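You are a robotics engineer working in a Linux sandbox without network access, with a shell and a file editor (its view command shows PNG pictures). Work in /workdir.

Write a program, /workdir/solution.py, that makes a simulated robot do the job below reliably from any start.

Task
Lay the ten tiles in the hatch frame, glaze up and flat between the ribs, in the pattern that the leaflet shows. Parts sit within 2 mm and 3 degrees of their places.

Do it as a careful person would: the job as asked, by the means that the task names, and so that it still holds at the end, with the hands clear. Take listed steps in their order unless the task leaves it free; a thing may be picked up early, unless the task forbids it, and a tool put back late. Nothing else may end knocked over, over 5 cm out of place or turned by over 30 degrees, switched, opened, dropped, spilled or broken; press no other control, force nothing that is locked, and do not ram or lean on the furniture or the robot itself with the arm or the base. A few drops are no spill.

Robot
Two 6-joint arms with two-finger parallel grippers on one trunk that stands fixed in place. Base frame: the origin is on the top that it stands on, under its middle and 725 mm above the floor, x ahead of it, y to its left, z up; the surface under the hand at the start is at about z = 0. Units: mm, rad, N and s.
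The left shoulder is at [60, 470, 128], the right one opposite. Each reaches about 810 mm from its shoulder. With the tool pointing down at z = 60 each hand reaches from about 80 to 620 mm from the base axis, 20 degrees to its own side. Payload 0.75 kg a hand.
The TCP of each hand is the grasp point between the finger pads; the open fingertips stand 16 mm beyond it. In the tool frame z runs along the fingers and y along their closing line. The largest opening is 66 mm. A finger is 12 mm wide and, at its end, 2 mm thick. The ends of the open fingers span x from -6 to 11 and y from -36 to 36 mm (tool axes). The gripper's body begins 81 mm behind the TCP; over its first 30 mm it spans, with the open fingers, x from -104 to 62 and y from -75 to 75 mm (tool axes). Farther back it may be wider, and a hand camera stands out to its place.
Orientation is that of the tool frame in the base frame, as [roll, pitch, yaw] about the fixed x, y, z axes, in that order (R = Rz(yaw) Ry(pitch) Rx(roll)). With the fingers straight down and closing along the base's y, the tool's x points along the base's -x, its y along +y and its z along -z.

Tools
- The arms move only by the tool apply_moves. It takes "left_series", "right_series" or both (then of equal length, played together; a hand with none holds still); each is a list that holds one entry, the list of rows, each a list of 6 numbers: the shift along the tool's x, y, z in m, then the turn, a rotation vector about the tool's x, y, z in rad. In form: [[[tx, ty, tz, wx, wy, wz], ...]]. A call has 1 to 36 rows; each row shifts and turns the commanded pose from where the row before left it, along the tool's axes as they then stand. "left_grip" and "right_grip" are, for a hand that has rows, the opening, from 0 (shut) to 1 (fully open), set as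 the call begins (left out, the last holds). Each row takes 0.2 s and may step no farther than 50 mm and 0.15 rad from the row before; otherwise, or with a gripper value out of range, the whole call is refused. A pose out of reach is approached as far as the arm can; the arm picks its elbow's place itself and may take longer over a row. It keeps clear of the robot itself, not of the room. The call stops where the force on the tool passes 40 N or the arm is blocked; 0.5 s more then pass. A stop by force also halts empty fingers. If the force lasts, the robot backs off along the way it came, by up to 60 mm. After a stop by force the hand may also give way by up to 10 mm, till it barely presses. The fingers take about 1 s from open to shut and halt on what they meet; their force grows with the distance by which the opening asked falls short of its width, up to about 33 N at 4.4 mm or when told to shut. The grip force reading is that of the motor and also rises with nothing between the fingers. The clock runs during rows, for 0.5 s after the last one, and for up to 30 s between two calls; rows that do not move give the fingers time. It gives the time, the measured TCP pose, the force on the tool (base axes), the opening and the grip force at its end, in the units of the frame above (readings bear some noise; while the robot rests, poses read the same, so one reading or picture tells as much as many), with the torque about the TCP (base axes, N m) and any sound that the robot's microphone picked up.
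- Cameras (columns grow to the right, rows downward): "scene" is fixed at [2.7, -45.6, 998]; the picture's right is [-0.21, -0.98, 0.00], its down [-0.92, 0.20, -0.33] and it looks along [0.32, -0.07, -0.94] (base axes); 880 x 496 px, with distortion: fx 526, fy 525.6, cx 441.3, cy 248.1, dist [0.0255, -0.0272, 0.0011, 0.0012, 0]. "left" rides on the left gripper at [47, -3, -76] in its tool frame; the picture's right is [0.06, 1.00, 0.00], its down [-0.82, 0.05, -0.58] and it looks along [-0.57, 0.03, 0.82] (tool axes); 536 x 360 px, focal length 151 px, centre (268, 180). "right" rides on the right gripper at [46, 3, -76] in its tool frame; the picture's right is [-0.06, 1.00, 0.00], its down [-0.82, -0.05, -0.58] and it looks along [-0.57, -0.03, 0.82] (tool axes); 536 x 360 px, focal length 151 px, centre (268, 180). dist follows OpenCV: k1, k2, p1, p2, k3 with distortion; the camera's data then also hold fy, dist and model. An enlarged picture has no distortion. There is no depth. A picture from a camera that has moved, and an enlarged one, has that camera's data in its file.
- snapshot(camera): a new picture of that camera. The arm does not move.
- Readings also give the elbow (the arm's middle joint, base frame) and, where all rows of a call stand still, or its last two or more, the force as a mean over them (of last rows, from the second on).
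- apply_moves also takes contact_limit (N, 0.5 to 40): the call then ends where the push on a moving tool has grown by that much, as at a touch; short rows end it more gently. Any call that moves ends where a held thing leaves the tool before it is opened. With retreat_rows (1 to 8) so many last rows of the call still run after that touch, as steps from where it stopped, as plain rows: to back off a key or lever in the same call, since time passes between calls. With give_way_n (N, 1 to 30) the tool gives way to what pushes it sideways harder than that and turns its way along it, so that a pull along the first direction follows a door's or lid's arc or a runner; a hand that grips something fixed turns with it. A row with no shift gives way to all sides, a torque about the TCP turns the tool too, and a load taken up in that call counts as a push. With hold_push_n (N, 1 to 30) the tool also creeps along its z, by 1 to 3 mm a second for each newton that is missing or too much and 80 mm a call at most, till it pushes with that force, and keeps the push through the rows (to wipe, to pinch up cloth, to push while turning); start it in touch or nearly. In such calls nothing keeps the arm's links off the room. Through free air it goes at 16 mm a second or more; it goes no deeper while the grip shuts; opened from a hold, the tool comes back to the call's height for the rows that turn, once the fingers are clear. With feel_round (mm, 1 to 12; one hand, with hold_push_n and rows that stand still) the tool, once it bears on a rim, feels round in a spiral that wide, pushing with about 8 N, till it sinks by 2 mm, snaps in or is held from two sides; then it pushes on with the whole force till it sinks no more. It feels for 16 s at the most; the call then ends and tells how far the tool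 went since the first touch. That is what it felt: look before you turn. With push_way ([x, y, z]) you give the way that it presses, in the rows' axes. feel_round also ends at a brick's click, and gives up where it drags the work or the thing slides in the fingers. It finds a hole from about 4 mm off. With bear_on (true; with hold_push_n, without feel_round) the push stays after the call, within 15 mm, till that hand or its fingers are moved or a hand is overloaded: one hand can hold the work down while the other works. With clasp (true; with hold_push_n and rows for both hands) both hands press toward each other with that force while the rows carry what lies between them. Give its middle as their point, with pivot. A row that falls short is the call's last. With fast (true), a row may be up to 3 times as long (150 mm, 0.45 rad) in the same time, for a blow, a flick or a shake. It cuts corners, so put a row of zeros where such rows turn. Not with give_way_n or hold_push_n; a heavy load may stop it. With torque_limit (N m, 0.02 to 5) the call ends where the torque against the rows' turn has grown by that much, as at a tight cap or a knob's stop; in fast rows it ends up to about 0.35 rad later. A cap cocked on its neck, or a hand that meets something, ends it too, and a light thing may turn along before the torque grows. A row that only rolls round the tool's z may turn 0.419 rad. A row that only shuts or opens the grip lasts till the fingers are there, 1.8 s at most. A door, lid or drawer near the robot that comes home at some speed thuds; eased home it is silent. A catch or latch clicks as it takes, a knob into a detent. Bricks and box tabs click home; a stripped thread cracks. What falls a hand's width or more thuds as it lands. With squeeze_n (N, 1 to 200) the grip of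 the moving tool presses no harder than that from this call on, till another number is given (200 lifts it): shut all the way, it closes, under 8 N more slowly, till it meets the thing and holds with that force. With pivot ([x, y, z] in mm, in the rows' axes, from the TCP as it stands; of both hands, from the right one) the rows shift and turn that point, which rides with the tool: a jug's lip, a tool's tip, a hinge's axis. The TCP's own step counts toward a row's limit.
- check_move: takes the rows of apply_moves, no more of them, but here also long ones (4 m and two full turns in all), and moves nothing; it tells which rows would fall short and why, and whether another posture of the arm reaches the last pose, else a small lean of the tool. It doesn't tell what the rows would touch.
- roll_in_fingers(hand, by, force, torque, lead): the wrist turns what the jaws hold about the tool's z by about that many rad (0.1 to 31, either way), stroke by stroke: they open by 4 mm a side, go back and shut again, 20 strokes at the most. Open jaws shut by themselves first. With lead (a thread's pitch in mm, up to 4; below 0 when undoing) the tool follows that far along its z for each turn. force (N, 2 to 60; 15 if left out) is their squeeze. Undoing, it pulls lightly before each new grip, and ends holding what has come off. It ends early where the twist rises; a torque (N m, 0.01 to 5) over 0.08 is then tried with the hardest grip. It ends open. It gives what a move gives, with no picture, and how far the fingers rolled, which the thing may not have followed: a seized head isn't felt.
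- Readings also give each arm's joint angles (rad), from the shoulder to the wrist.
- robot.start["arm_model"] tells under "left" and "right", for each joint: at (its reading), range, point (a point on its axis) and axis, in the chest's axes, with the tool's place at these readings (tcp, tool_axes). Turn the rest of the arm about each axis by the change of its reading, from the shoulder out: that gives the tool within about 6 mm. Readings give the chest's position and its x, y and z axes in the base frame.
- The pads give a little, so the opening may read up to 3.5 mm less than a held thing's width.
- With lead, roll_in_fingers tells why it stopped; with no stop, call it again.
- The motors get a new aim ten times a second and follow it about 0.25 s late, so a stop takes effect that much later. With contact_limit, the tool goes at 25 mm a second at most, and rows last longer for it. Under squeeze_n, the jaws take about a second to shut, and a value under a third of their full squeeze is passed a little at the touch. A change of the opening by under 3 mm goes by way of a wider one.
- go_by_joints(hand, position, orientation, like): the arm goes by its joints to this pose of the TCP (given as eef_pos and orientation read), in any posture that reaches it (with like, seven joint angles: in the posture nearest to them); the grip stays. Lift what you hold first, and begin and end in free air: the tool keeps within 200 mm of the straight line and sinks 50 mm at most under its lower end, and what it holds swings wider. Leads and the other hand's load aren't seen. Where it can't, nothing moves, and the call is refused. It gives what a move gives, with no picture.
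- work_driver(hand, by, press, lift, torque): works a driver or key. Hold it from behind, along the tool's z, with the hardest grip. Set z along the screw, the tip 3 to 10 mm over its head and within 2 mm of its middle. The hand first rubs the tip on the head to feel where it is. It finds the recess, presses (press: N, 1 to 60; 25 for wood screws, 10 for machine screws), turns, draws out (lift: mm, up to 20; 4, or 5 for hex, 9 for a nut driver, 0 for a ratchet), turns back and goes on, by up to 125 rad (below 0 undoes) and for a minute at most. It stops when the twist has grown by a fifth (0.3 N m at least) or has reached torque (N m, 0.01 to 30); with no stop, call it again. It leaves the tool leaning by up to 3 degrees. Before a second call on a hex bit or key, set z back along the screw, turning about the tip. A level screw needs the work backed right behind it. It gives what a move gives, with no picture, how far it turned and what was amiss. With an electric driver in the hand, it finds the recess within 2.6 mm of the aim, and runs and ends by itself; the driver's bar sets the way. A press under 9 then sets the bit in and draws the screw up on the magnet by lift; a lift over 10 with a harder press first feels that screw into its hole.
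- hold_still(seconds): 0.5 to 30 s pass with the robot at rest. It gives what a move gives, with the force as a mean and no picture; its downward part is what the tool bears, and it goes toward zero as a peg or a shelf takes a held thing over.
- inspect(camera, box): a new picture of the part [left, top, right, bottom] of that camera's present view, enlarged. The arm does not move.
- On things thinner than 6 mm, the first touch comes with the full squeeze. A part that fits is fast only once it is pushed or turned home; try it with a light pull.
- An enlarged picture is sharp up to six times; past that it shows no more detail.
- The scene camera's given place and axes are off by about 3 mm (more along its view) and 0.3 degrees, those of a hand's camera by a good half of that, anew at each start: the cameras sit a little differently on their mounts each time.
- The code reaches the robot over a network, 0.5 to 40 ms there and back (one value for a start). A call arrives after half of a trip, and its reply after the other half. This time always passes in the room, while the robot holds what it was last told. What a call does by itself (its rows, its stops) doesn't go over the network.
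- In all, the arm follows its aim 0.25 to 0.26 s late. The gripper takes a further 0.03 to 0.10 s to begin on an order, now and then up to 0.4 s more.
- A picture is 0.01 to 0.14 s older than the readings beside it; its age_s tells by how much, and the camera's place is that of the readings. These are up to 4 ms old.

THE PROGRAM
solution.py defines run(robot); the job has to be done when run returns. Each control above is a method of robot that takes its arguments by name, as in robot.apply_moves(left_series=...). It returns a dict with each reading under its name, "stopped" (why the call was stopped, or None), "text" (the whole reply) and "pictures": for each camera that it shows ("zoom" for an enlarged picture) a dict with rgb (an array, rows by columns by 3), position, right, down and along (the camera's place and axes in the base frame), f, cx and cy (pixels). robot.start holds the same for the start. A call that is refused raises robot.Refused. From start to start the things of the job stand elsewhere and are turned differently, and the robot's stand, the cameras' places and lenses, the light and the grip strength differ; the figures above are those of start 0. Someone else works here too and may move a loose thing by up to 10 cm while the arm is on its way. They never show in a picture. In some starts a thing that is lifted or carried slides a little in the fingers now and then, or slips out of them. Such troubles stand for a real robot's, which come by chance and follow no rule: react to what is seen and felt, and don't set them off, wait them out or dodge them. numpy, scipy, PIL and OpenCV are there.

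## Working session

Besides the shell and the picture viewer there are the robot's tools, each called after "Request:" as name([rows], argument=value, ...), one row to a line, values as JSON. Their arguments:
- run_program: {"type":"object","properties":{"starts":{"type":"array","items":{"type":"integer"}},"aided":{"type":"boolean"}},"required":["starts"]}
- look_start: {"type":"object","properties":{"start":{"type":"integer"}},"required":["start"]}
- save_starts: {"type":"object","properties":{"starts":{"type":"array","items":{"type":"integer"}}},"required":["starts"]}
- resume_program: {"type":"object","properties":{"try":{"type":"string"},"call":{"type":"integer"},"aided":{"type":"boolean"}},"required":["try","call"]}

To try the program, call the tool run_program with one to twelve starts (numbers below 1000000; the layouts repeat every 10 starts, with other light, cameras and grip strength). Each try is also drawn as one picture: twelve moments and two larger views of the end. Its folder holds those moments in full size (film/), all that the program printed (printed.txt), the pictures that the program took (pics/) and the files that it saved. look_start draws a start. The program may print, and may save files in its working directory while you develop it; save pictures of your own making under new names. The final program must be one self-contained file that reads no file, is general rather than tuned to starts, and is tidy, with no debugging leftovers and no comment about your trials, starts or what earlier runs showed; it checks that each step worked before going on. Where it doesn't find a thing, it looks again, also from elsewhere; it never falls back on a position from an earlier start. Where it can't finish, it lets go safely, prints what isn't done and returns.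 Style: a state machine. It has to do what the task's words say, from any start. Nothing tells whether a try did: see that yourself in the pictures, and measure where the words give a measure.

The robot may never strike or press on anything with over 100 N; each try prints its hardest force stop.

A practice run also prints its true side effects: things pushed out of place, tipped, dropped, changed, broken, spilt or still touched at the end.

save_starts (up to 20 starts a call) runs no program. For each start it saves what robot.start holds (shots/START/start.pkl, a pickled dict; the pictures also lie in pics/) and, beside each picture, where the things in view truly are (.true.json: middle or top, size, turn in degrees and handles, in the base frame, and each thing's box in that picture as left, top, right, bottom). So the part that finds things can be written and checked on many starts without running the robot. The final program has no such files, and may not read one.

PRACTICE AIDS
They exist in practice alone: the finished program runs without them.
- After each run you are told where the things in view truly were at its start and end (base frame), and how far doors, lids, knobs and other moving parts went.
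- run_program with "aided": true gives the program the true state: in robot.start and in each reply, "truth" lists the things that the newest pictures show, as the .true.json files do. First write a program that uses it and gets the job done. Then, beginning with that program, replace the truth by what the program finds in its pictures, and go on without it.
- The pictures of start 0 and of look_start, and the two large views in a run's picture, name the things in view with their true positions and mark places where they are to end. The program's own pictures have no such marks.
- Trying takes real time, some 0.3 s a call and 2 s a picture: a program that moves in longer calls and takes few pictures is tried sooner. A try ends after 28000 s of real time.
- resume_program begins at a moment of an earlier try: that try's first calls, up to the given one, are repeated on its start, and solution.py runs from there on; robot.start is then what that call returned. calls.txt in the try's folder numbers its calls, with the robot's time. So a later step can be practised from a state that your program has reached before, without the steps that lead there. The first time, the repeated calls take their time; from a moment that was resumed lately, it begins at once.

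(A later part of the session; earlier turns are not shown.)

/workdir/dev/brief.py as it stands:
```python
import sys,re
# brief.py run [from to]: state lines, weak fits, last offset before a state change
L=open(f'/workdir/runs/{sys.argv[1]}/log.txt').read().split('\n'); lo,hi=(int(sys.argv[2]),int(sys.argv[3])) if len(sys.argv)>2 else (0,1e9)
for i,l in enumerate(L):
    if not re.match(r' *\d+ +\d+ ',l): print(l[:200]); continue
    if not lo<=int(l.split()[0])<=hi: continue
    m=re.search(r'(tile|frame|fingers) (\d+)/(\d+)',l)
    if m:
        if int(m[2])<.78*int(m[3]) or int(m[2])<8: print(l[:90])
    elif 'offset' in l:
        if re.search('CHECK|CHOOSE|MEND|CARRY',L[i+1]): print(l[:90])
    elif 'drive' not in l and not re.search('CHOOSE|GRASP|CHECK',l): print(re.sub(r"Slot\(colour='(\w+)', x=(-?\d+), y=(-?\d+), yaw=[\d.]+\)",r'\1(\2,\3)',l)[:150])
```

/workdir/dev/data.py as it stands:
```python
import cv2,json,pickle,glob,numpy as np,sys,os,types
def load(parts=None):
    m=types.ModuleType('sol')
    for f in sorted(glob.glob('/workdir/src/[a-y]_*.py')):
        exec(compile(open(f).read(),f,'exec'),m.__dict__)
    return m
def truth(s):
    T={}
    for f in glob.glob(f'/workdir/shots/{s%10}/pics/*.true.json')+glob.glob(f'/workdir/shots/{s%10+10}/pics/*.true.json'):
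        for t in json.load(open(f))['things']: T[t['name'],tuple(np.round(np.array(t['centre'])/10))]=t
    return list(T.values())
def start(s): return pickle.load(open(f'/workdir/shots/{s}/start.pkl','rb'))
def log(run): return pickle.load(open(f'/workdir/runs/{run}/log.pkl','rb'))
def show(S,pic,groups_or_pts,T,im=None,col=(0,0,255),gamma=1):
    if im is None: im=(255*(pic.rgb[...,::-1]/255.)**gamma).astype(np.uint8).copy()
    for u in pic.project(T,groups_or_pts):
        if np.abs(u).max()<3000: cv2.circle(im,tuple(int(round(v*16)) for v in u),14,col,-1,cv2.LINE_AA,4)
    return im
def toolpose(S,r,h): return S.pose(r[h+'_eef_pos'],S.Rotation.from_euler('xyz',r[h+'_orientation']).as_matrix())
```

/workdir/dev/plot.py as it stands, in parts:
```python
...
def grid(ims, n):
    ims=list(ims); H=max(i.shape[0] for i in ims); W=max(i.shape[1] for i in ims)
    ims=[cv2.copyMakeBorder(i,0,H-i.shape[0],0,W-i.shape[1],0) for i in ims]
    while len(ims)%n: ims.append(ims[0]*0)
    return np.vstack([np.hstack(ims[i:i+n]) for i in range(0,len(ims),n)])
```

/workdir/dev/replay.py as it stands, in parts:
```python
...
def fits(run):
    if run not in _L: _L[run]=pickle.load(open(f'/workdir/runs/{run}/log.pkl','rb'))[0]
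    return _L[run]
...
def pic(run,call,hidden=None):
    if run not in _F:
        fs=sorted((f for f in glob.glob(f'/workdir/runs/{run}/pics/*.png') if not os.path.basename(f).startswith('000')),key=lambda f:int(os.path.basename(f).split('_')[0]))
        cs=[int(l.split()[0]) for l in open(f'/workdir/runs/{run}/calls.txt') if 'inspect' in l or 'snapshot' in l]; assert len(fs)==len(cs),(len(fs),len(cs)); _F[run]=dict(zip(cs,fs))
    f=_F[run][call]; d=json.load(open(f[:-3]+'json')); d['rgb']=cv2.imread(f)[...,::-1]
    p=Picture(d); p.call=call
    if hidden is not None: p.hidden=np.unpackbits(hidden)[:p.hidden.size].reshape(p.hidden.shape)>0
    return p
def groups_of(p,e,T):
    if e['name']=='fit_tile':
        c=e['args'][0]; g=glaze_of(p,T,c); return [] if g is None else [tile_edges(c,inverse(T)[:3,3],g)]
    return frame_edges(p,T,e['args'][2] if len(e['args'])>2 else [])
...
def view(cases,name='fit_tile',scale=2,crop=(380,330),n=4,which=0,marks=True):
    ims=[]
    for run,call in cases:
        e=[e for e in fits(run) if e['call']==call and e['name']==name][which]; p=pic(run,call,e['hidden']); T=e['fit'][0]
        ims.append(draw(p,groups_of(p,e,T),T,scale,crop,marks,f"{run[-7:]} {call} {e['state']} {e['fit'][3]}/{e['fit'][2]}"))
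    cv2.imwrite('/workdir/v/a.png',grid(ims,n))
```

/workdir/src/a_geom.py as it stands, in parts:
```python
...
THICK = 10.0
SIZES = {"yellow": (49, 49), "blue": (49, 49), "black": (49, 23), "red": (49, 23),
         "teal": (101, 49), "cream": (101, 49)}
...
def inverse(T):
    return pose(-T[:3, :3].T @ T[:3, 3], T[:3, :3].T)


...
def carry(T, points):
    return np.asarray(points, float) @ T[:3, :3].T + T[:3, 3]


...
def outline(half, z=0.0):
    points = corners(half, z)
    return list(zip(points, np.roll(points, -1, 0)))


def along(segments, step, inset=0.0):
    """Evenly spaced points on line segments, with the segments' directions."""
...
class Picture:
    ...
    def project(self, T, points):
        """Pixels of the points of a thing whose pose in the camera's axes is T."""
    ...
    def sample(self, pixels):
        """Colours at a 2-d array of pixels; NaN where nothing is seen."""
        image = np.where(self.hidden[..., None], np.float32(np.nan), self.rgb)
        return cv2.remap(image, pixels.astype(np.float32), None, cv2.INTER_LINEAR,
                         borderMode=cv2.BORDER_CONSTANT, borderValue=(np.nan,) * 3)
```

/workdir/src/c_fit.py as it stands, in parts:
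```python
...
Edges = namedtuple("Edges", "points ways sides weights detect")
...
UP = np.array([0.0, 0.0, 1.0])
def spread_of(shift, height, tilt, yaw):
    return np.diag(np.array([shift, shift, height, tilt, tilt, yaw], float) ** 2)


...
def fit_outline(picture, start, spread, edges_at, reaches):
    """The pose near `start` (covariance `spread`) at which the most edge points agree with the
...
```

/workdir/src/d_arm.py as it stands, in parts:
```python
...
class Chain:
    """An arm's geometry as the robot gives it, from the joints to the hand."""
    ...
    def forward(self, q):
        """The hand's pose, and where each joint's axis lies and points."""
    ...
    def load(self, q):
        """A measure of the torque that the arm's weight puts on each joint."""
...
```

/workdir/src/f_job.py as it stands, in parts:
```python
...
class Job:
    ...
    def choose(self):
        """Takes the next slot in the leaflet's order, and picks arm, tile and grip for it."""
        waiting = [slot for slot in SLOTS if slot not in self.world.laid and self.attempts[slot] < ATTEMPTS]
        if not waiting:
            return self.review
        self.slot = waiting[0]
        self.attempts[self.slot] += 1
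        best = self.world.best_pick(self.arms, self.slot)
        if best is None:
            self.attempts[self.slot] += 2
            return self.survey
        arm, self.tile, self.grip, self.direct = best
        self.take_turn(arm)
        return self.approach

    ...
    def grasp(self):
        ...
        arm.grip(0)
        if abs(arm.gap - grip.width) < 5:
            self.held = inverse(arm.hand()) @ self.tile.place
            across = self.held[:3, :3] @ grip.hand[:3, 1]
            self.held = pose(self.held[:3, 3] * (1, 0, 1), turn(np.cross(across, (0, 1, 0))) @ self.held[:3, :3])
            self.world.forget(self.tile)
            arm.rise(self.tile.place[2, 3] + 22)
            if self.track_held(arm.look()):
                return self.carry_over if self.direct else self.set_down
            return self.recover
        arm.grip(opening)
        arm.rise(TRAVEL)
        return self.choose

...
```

View /workdir/v/a.png

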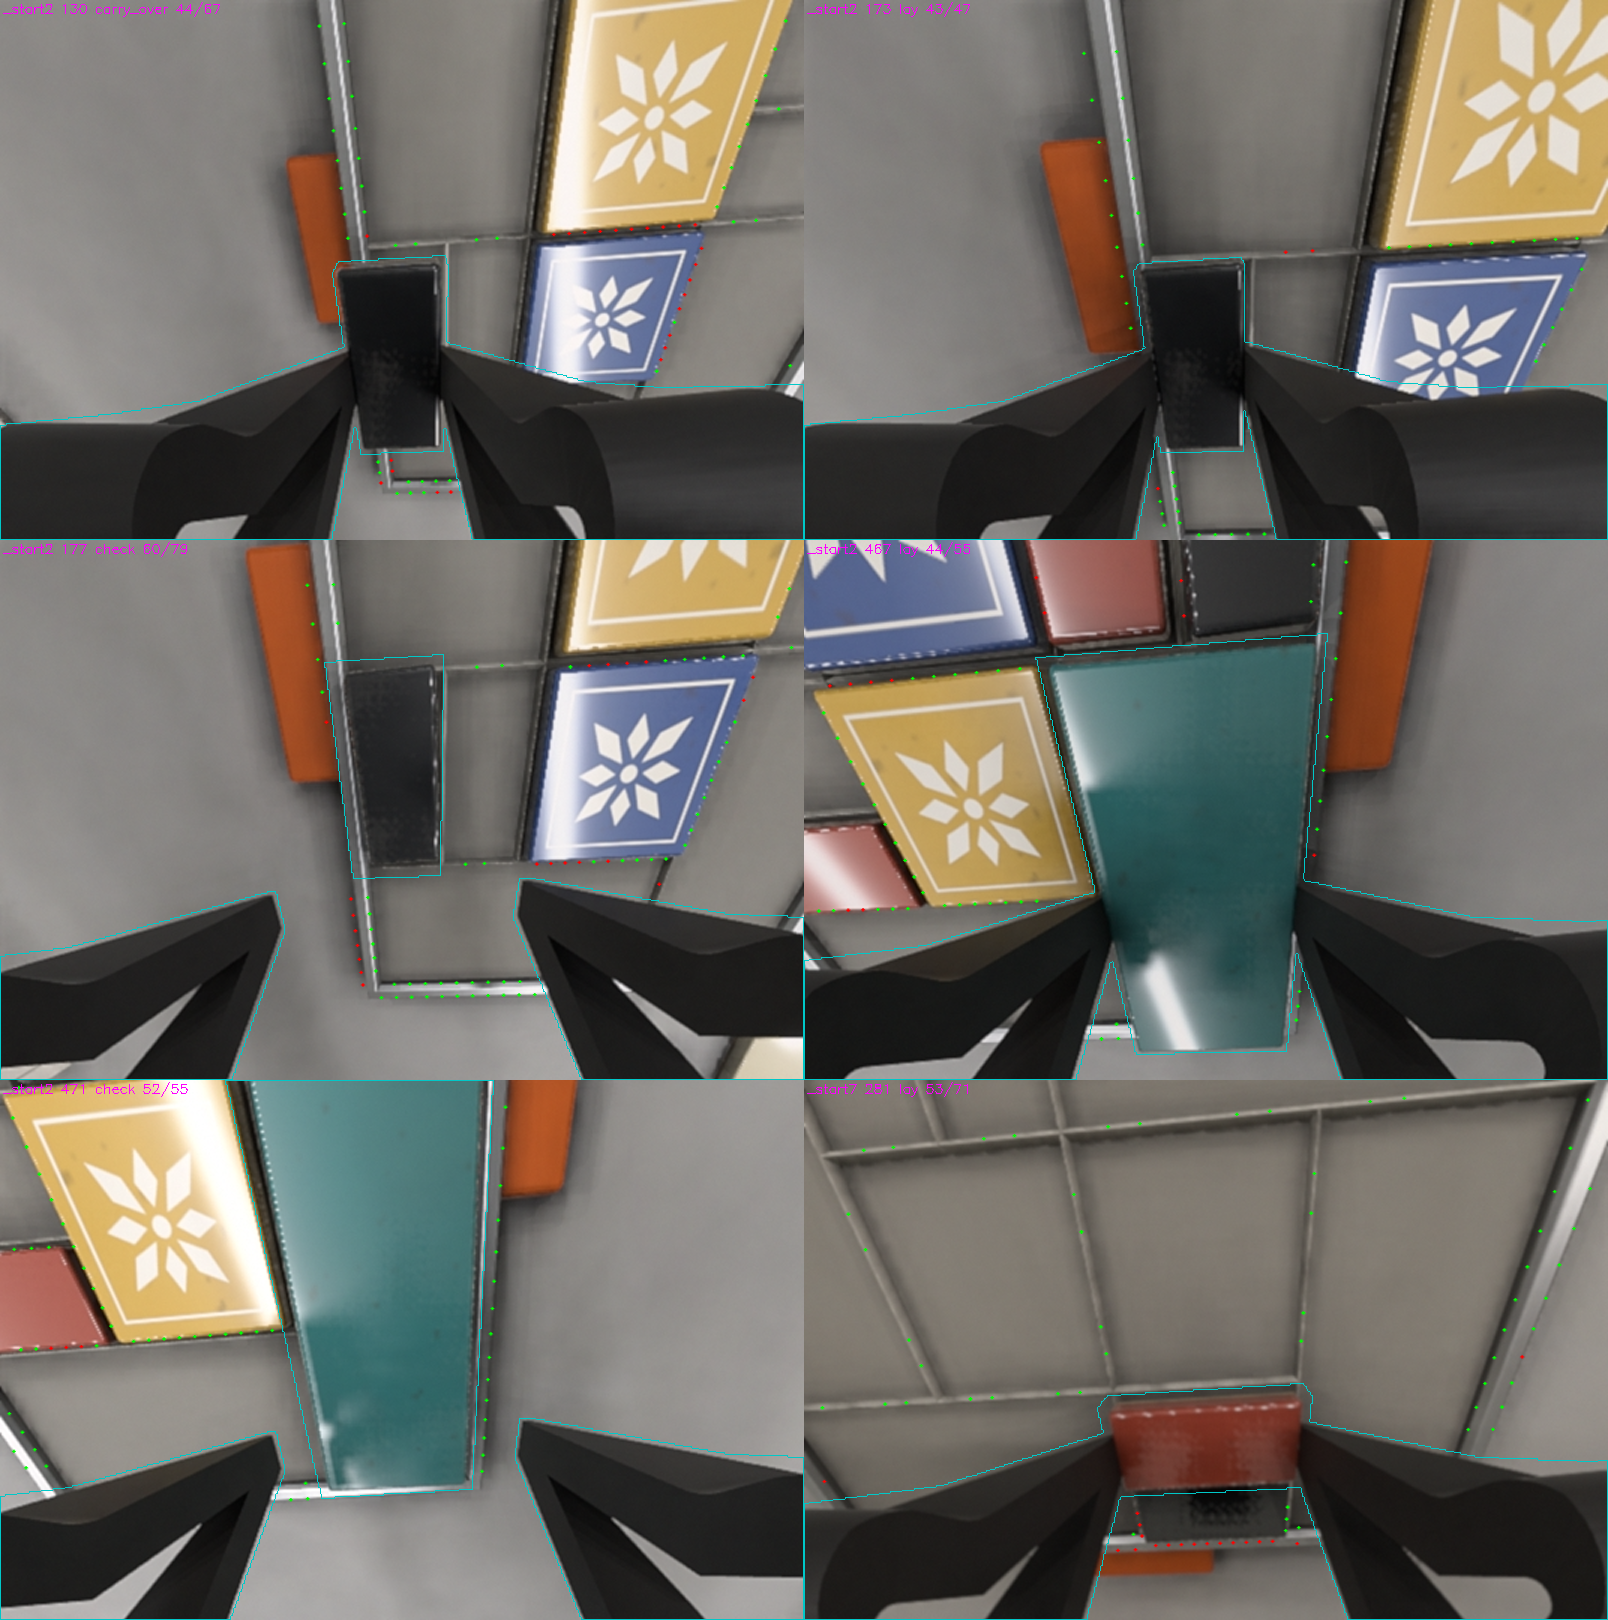

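```bash
cd /workdir/dev
cat > st1.py <<'E'
from replay import *
D=np.arange(-7,7.01,.05); SL=np.arange(-.75,.8,.05); out=[]
for colour in SIZES:
    acc=np.zeros((len(SL),len(D),3)); n=np.zeros((len(SL),len(D)))
    for run in('009_start2','009_start7'):
        for e in fits(run):
            if e['name']!='fit_tile' or e['args'][0]!=colour or e['state'] not in('approach','grasp') or e['fit'][3]<.7*e['fit'][2]: continue
            p=pic(run,e['call'],e['hidden']); T=e['fit'][0]; eye=inverse(T)[:3,3]
            if p.f[0]<200 or e['args'][2][2,2]>16: continue
            pts,ways=along(outline(np.array(SIZES[colour])/2,THICK),1.5,inset=5); sides=np.cross(ways,UP); sl=((pts-eye)*sides).sum(1)/(eye[2]-THICK)
            pr=p.sample(p.project(T,pts[:,None]+D[:,None]*sides[:,None]))
            for k,r in zip(np.round((sl-SL[0])/.05).astype(int),pr):
                if 0<=k<len(SL): ok=np.isfinite(r[:,0]); acc[k,ok]+=r[ok]; n[k,ok]+=1
    im=(acc/np.maximum(n,1)[...,None]); im=(255*(im/255)**.8).astype(np.uint8)[...,::-1]; im=cv2.resize(im,None,fx=1.8,fy=14,interpolation=0).copy()
    for d in range(-6,7):
        x=int((d+7)*36); cv2.line(im,(x,0),(x,8),(0,255,0)); 
    im[::3,int(7*36)]=(0,255,0)
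    for k in range(0,len(SL),3): cv2.putText(im,'%.2f'%SL[k],(0,k*14+11),0,.35,(255,0,255))
    out.append(im)
cv2.imwrite('../v/a.png',grid(out,3))
E
python3 st1.py && echo ok
```

```text
ok
```

View /workdir/v/a.png

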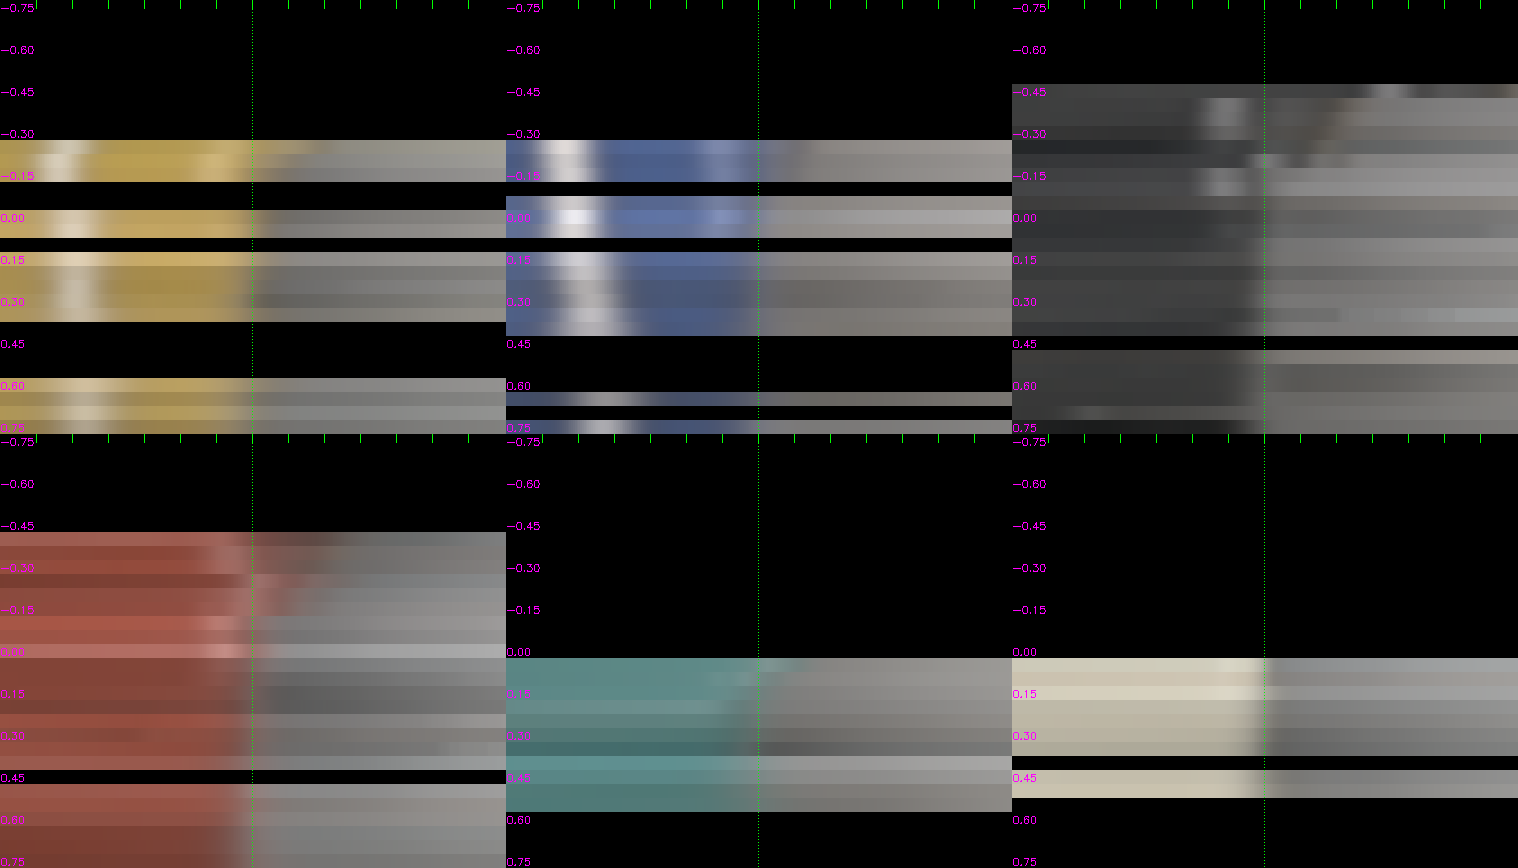

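```bash
cd /workdir/dev && cat > st2.py <<'E'
from replay import *
def line_fit(p,T0,a=19.7):
    pts,ways=along(outline((a,a),THICK),2,inset=2.5)
    E=Edges(pts,ways,np.cross(ways,UP),np.ones(len(pts)),light_line)
    return fit_outline(p,T0,spread_of(3,3,.03,.03),lambda T:[E],(14,4,3,3))
OUT=[]; rat=[]
for run,s in(('009_start2',2),('009_start7',7)):
    prev=None; st=start(s); seen=set()
    for e in fits(run):
        if e['name']!='fit_tile' or e['args'][0] not in('blue','yellow') or e['call'] in seen: continue
        seen.add(e['call']); p=pic(run,e['call'],e['hidden'])
        if p.f[0]<200: continue
        f=line_fit(p,e['fit'][0])
        if f.agree<.85*f.seen: print('weak',run,e['call'],f.agree,f.seen); continue
        OUT.append((run,e['call'],e['state'],e['args'][0],f.pose,e['hidden'])); q=e['q']; cam=Chain(st,e['arm']).forward(q)[0]@e['mount']; eye=inverse(f.pose)[:3,3]
        if e['state']=='approach': prev=(cam,f.pose)
        elif e['state']=='grasp' and prev and eye[2]<99:
            d_robot=np.linalg.norm(cam[:3,3]-prev[0][:3,3]); v=(inverse(cam)@prev[0])
            X0=carry(v@prev[1],(0,0,THICK)); X1=carry(f.pose,(0,0,THICK)); t=v[:3,3]
            # k*(X0-t)+t = k*X1
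            k=np.linalg.lstsq((X1-(X0-t))[:,None],t,rcond=None)[0][0]; rat.append(k); prev=None
            print(run,e['call'],'%.1f'%d_robot,'a=%.2f'%(19.7*k),k*(X1-(X0-t))-t)
print(np.median(rat)*19.7); pickle.dump(OUT,open('../v/sq.pkl','wb'))
E
python3 st2.py
```

```text
009_start2 21 52.3 a=19.37 [-3.5 -0.4  0.2]
009_start2 49 54.2 a=19.30 [-1.8  1.6  2.7]
009_start2 79 49.9 a=19.22 [-3.5  0.5  0.4]
009_start7 17 58.5 a=19.33 [-4.8 -1.5 -2.3]
009_start7 49 52.5 a=19.23 [-5.1 -0.9 -1.3]
009_start7 109 53.0 a=19.23 [6.8 1.  1. ]
009_start7 127 50.4 a=17.87 [ 7.6 -3.6 -4.7]
009_start7 137 50.3 a=19.91 [ 6.8 -1.5 -1.6]
009_start7 146 47.7 a=19.35 [6.2 0.4 1.1]
009_start7 167 48.8 a=20.01 [ 6.3 -2.  -2.2]
009_start7 176 47.9 a=19.19 [6.2 0.5 1.3]
009_start7 192 49.1 a=19.70 [ 6.4 -1.6 -2.1]
19.310488127503678
```

```bash
cd /workdir/dev && sed -i 's/k=np.linalg.lstsq.*rcond=None)\[0\]\[0\];/k=np.linalg.norm(t)\/np.linalg.norm(X1-(X0-t));/' st2.py && python3 st2.py | cut -c1-32 && cat > st3.py <<'E'
from replay import *
O=pickle.load(open('../v/sq.pkl','rb')); k=float(sys.argv[1])/19.7
D=np.arange(-7,7.01,.05); SL=np.arange(-.5,1.1,.05); out=[]
for colour in ('blue','yellow'):
  for run0 in('009_start2','009_start7'):
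    acc=np.zeros((len(SL),len(D),3)); n=np.zeros((len(SL),len(D)))
    for run,call,state,c,T,h in O:
        if c!=colour or run!=run0 or state in('lay','check','carry_over'): continue
        T=T.copy(); top=carry(T,(0,0,THICK)); T[:3,3]+=(k-1)*top
        p=pic(run,call,h); eye=inverse(T)[:3,3]
        pts,ways=along(outline((24.5,24.5),THICK),1.5,inset=7); sides=np.cross(ways,UP); sl=((pts-eye)*sides).sum(1)/(eye[2]-THICK)
        pr=p.sample(p.project(T,pts[:,None]+D[:,None]*sides[:,None]))
        for j,r in zip(np.round((sl-SL[0])/.05).astype(int),pr):
            if 0<=j<len(SL): ok=np.isfinite(r[:,0]); acc[j,ok]+=r[ok]; n[j,ok]+=1
    m=acc/np.maximum(n,1)[...,None]; res=[]
    for s,row,nn in zip(SL,m,n):
        if nn.min()<5: continue
        lin=(row/255)**2.2; t=np.abs(lin[:,2]-lin[:,0]-(lin[-30:,2]-lin[-30:,0]).mean()); w=D>-3.3
        g=np.linalg.norm(np.gradient(gaussian_filter1d(row,4,axis=0),axis=0),axis=1); gt=-np.gradient(gaussian_filter1d(t,4))
        res.append('%.2f:%.2f/%.2f'%(s,D[w][gt[w].argmax()],D[w][g[w].argmax()]))
    print(colour,run0,' '.join(res))
    im=(255*(m/255)**.8).astype(np.uint8)[...,::-1]; im=cv2.resize(im,None,fx=2.7,fy=14,interpolation=0).copy()
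    for d in range(-6,7): x=int((d+7)*54); cv2.line(im,(x,0),(x,8),(0,255,0)); 
    im[::3,int(7*54)]=(0,255,0)
    for j in range(0,len(SL),3): cv2.putText(im,'%.2f'%SL[j],(0,j*14+11),0,.35,(255,0,255))
    out.append(im)
cv2.imwrite('../v/a.png',grid(out,2))
E
python3 st3.py 19.5
```

```text
009_start2 21 52.3 a=19.42 [-3.5
009_start2 49 54.2 a=19.34 [-1.8
009_start2 79 49.9 a=19.27 [-3.5
009_start7 17 58.5 a=19.41 [-4.8
009_start7 49 52.5 a=19.33 [-5.1
009_start7 109 53.0 a=19.39 [6.8
009_start7 127 50.4 a=18.21 [ 7.
009_start7 137 50.3 a=20.11 [ 6.
009_start7 146 47.7 a=19.52 [6.2
009_start7 167 48.8 a=20.21 [ 6.
009_start7 176 47.9 a=19.36 [6.2
009_start7 192 49.1 a=19.90 [ 6.
19.40307691405954
blue 009_start2 -0.20:-0.15/-1.15 -0.15:-0.15/-1.20 -0.00:-0.35/-1.35 0.15:-0.30/-0.05 0.20:-0.15/-0.40 0.25:-0.30/-0.50 0.30:-0.35/-0.65 0.35:-0.40/-0.60 0.40:-0.50/-0.70 0.65:-0.55/-0.90 0.75:-0.65/-1.05
blue 009_start7 -0.25:-0.00/-1.20 -0.20:0.05/-1.25 -0.15:-3.25/-2.50 -0.10:-3.25/-2.60 -0.05:-0.25/-1.40 -0.00:-0.05/-1.45 0.05:-0.05/-1.45 0.15:-0.20/-0.20 0.20:-0.25/-0.40 0.25:-0.40/-0.50 0.30:-0.40/-0.60 0.35:-0.55/-0.60 0.40:-0.45/-0.65 0.65:-0.70/-1.20 0.70:-1.70/-2.30 0.75:-1.40/-1.65 0.80:-0.80/-1.40
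yellow 009_start2 -0.25:0.10/0.15 -0.20:0.15/-0.15 -0.15:0.15/0.05 -0.00:-0.25/0.05 0.05:-0.05/-0.05 0.15:-0.25/-0.20 0.20:-0.25/-0.15 0.25:-0.35/-0.20 0.30:-0.40/-0.20 0.35:-0.50/-0.25 0.60:-0.85/-0.70 0.65:-0.75/-0.60 0.70:-0.75/-0.55 0.75:-0.70/-0.85 0.80:-0.75/-0.60
yellow 009_start7 -0.30:0.30/2.35 -0.25:0.20/-1.10 -0.20:0.10/0.05 -0.15:0.05/0.15 -0.00:-0.10/-0.05 0.05:-0.15/-0.00 0.15:-0.25/-0.20 0.20:-0.40/-0.25 0.25:-0.45/-0.10 0.30:-0.40/-0.15 0.35:-0.50/-0.30 0.65:-0.80/-0.75 0.70:-0.75/-0.60 0.75:-0.75/-0.75 0.80:-0.75/-0.55 0.85:-0.80/-0.65
```

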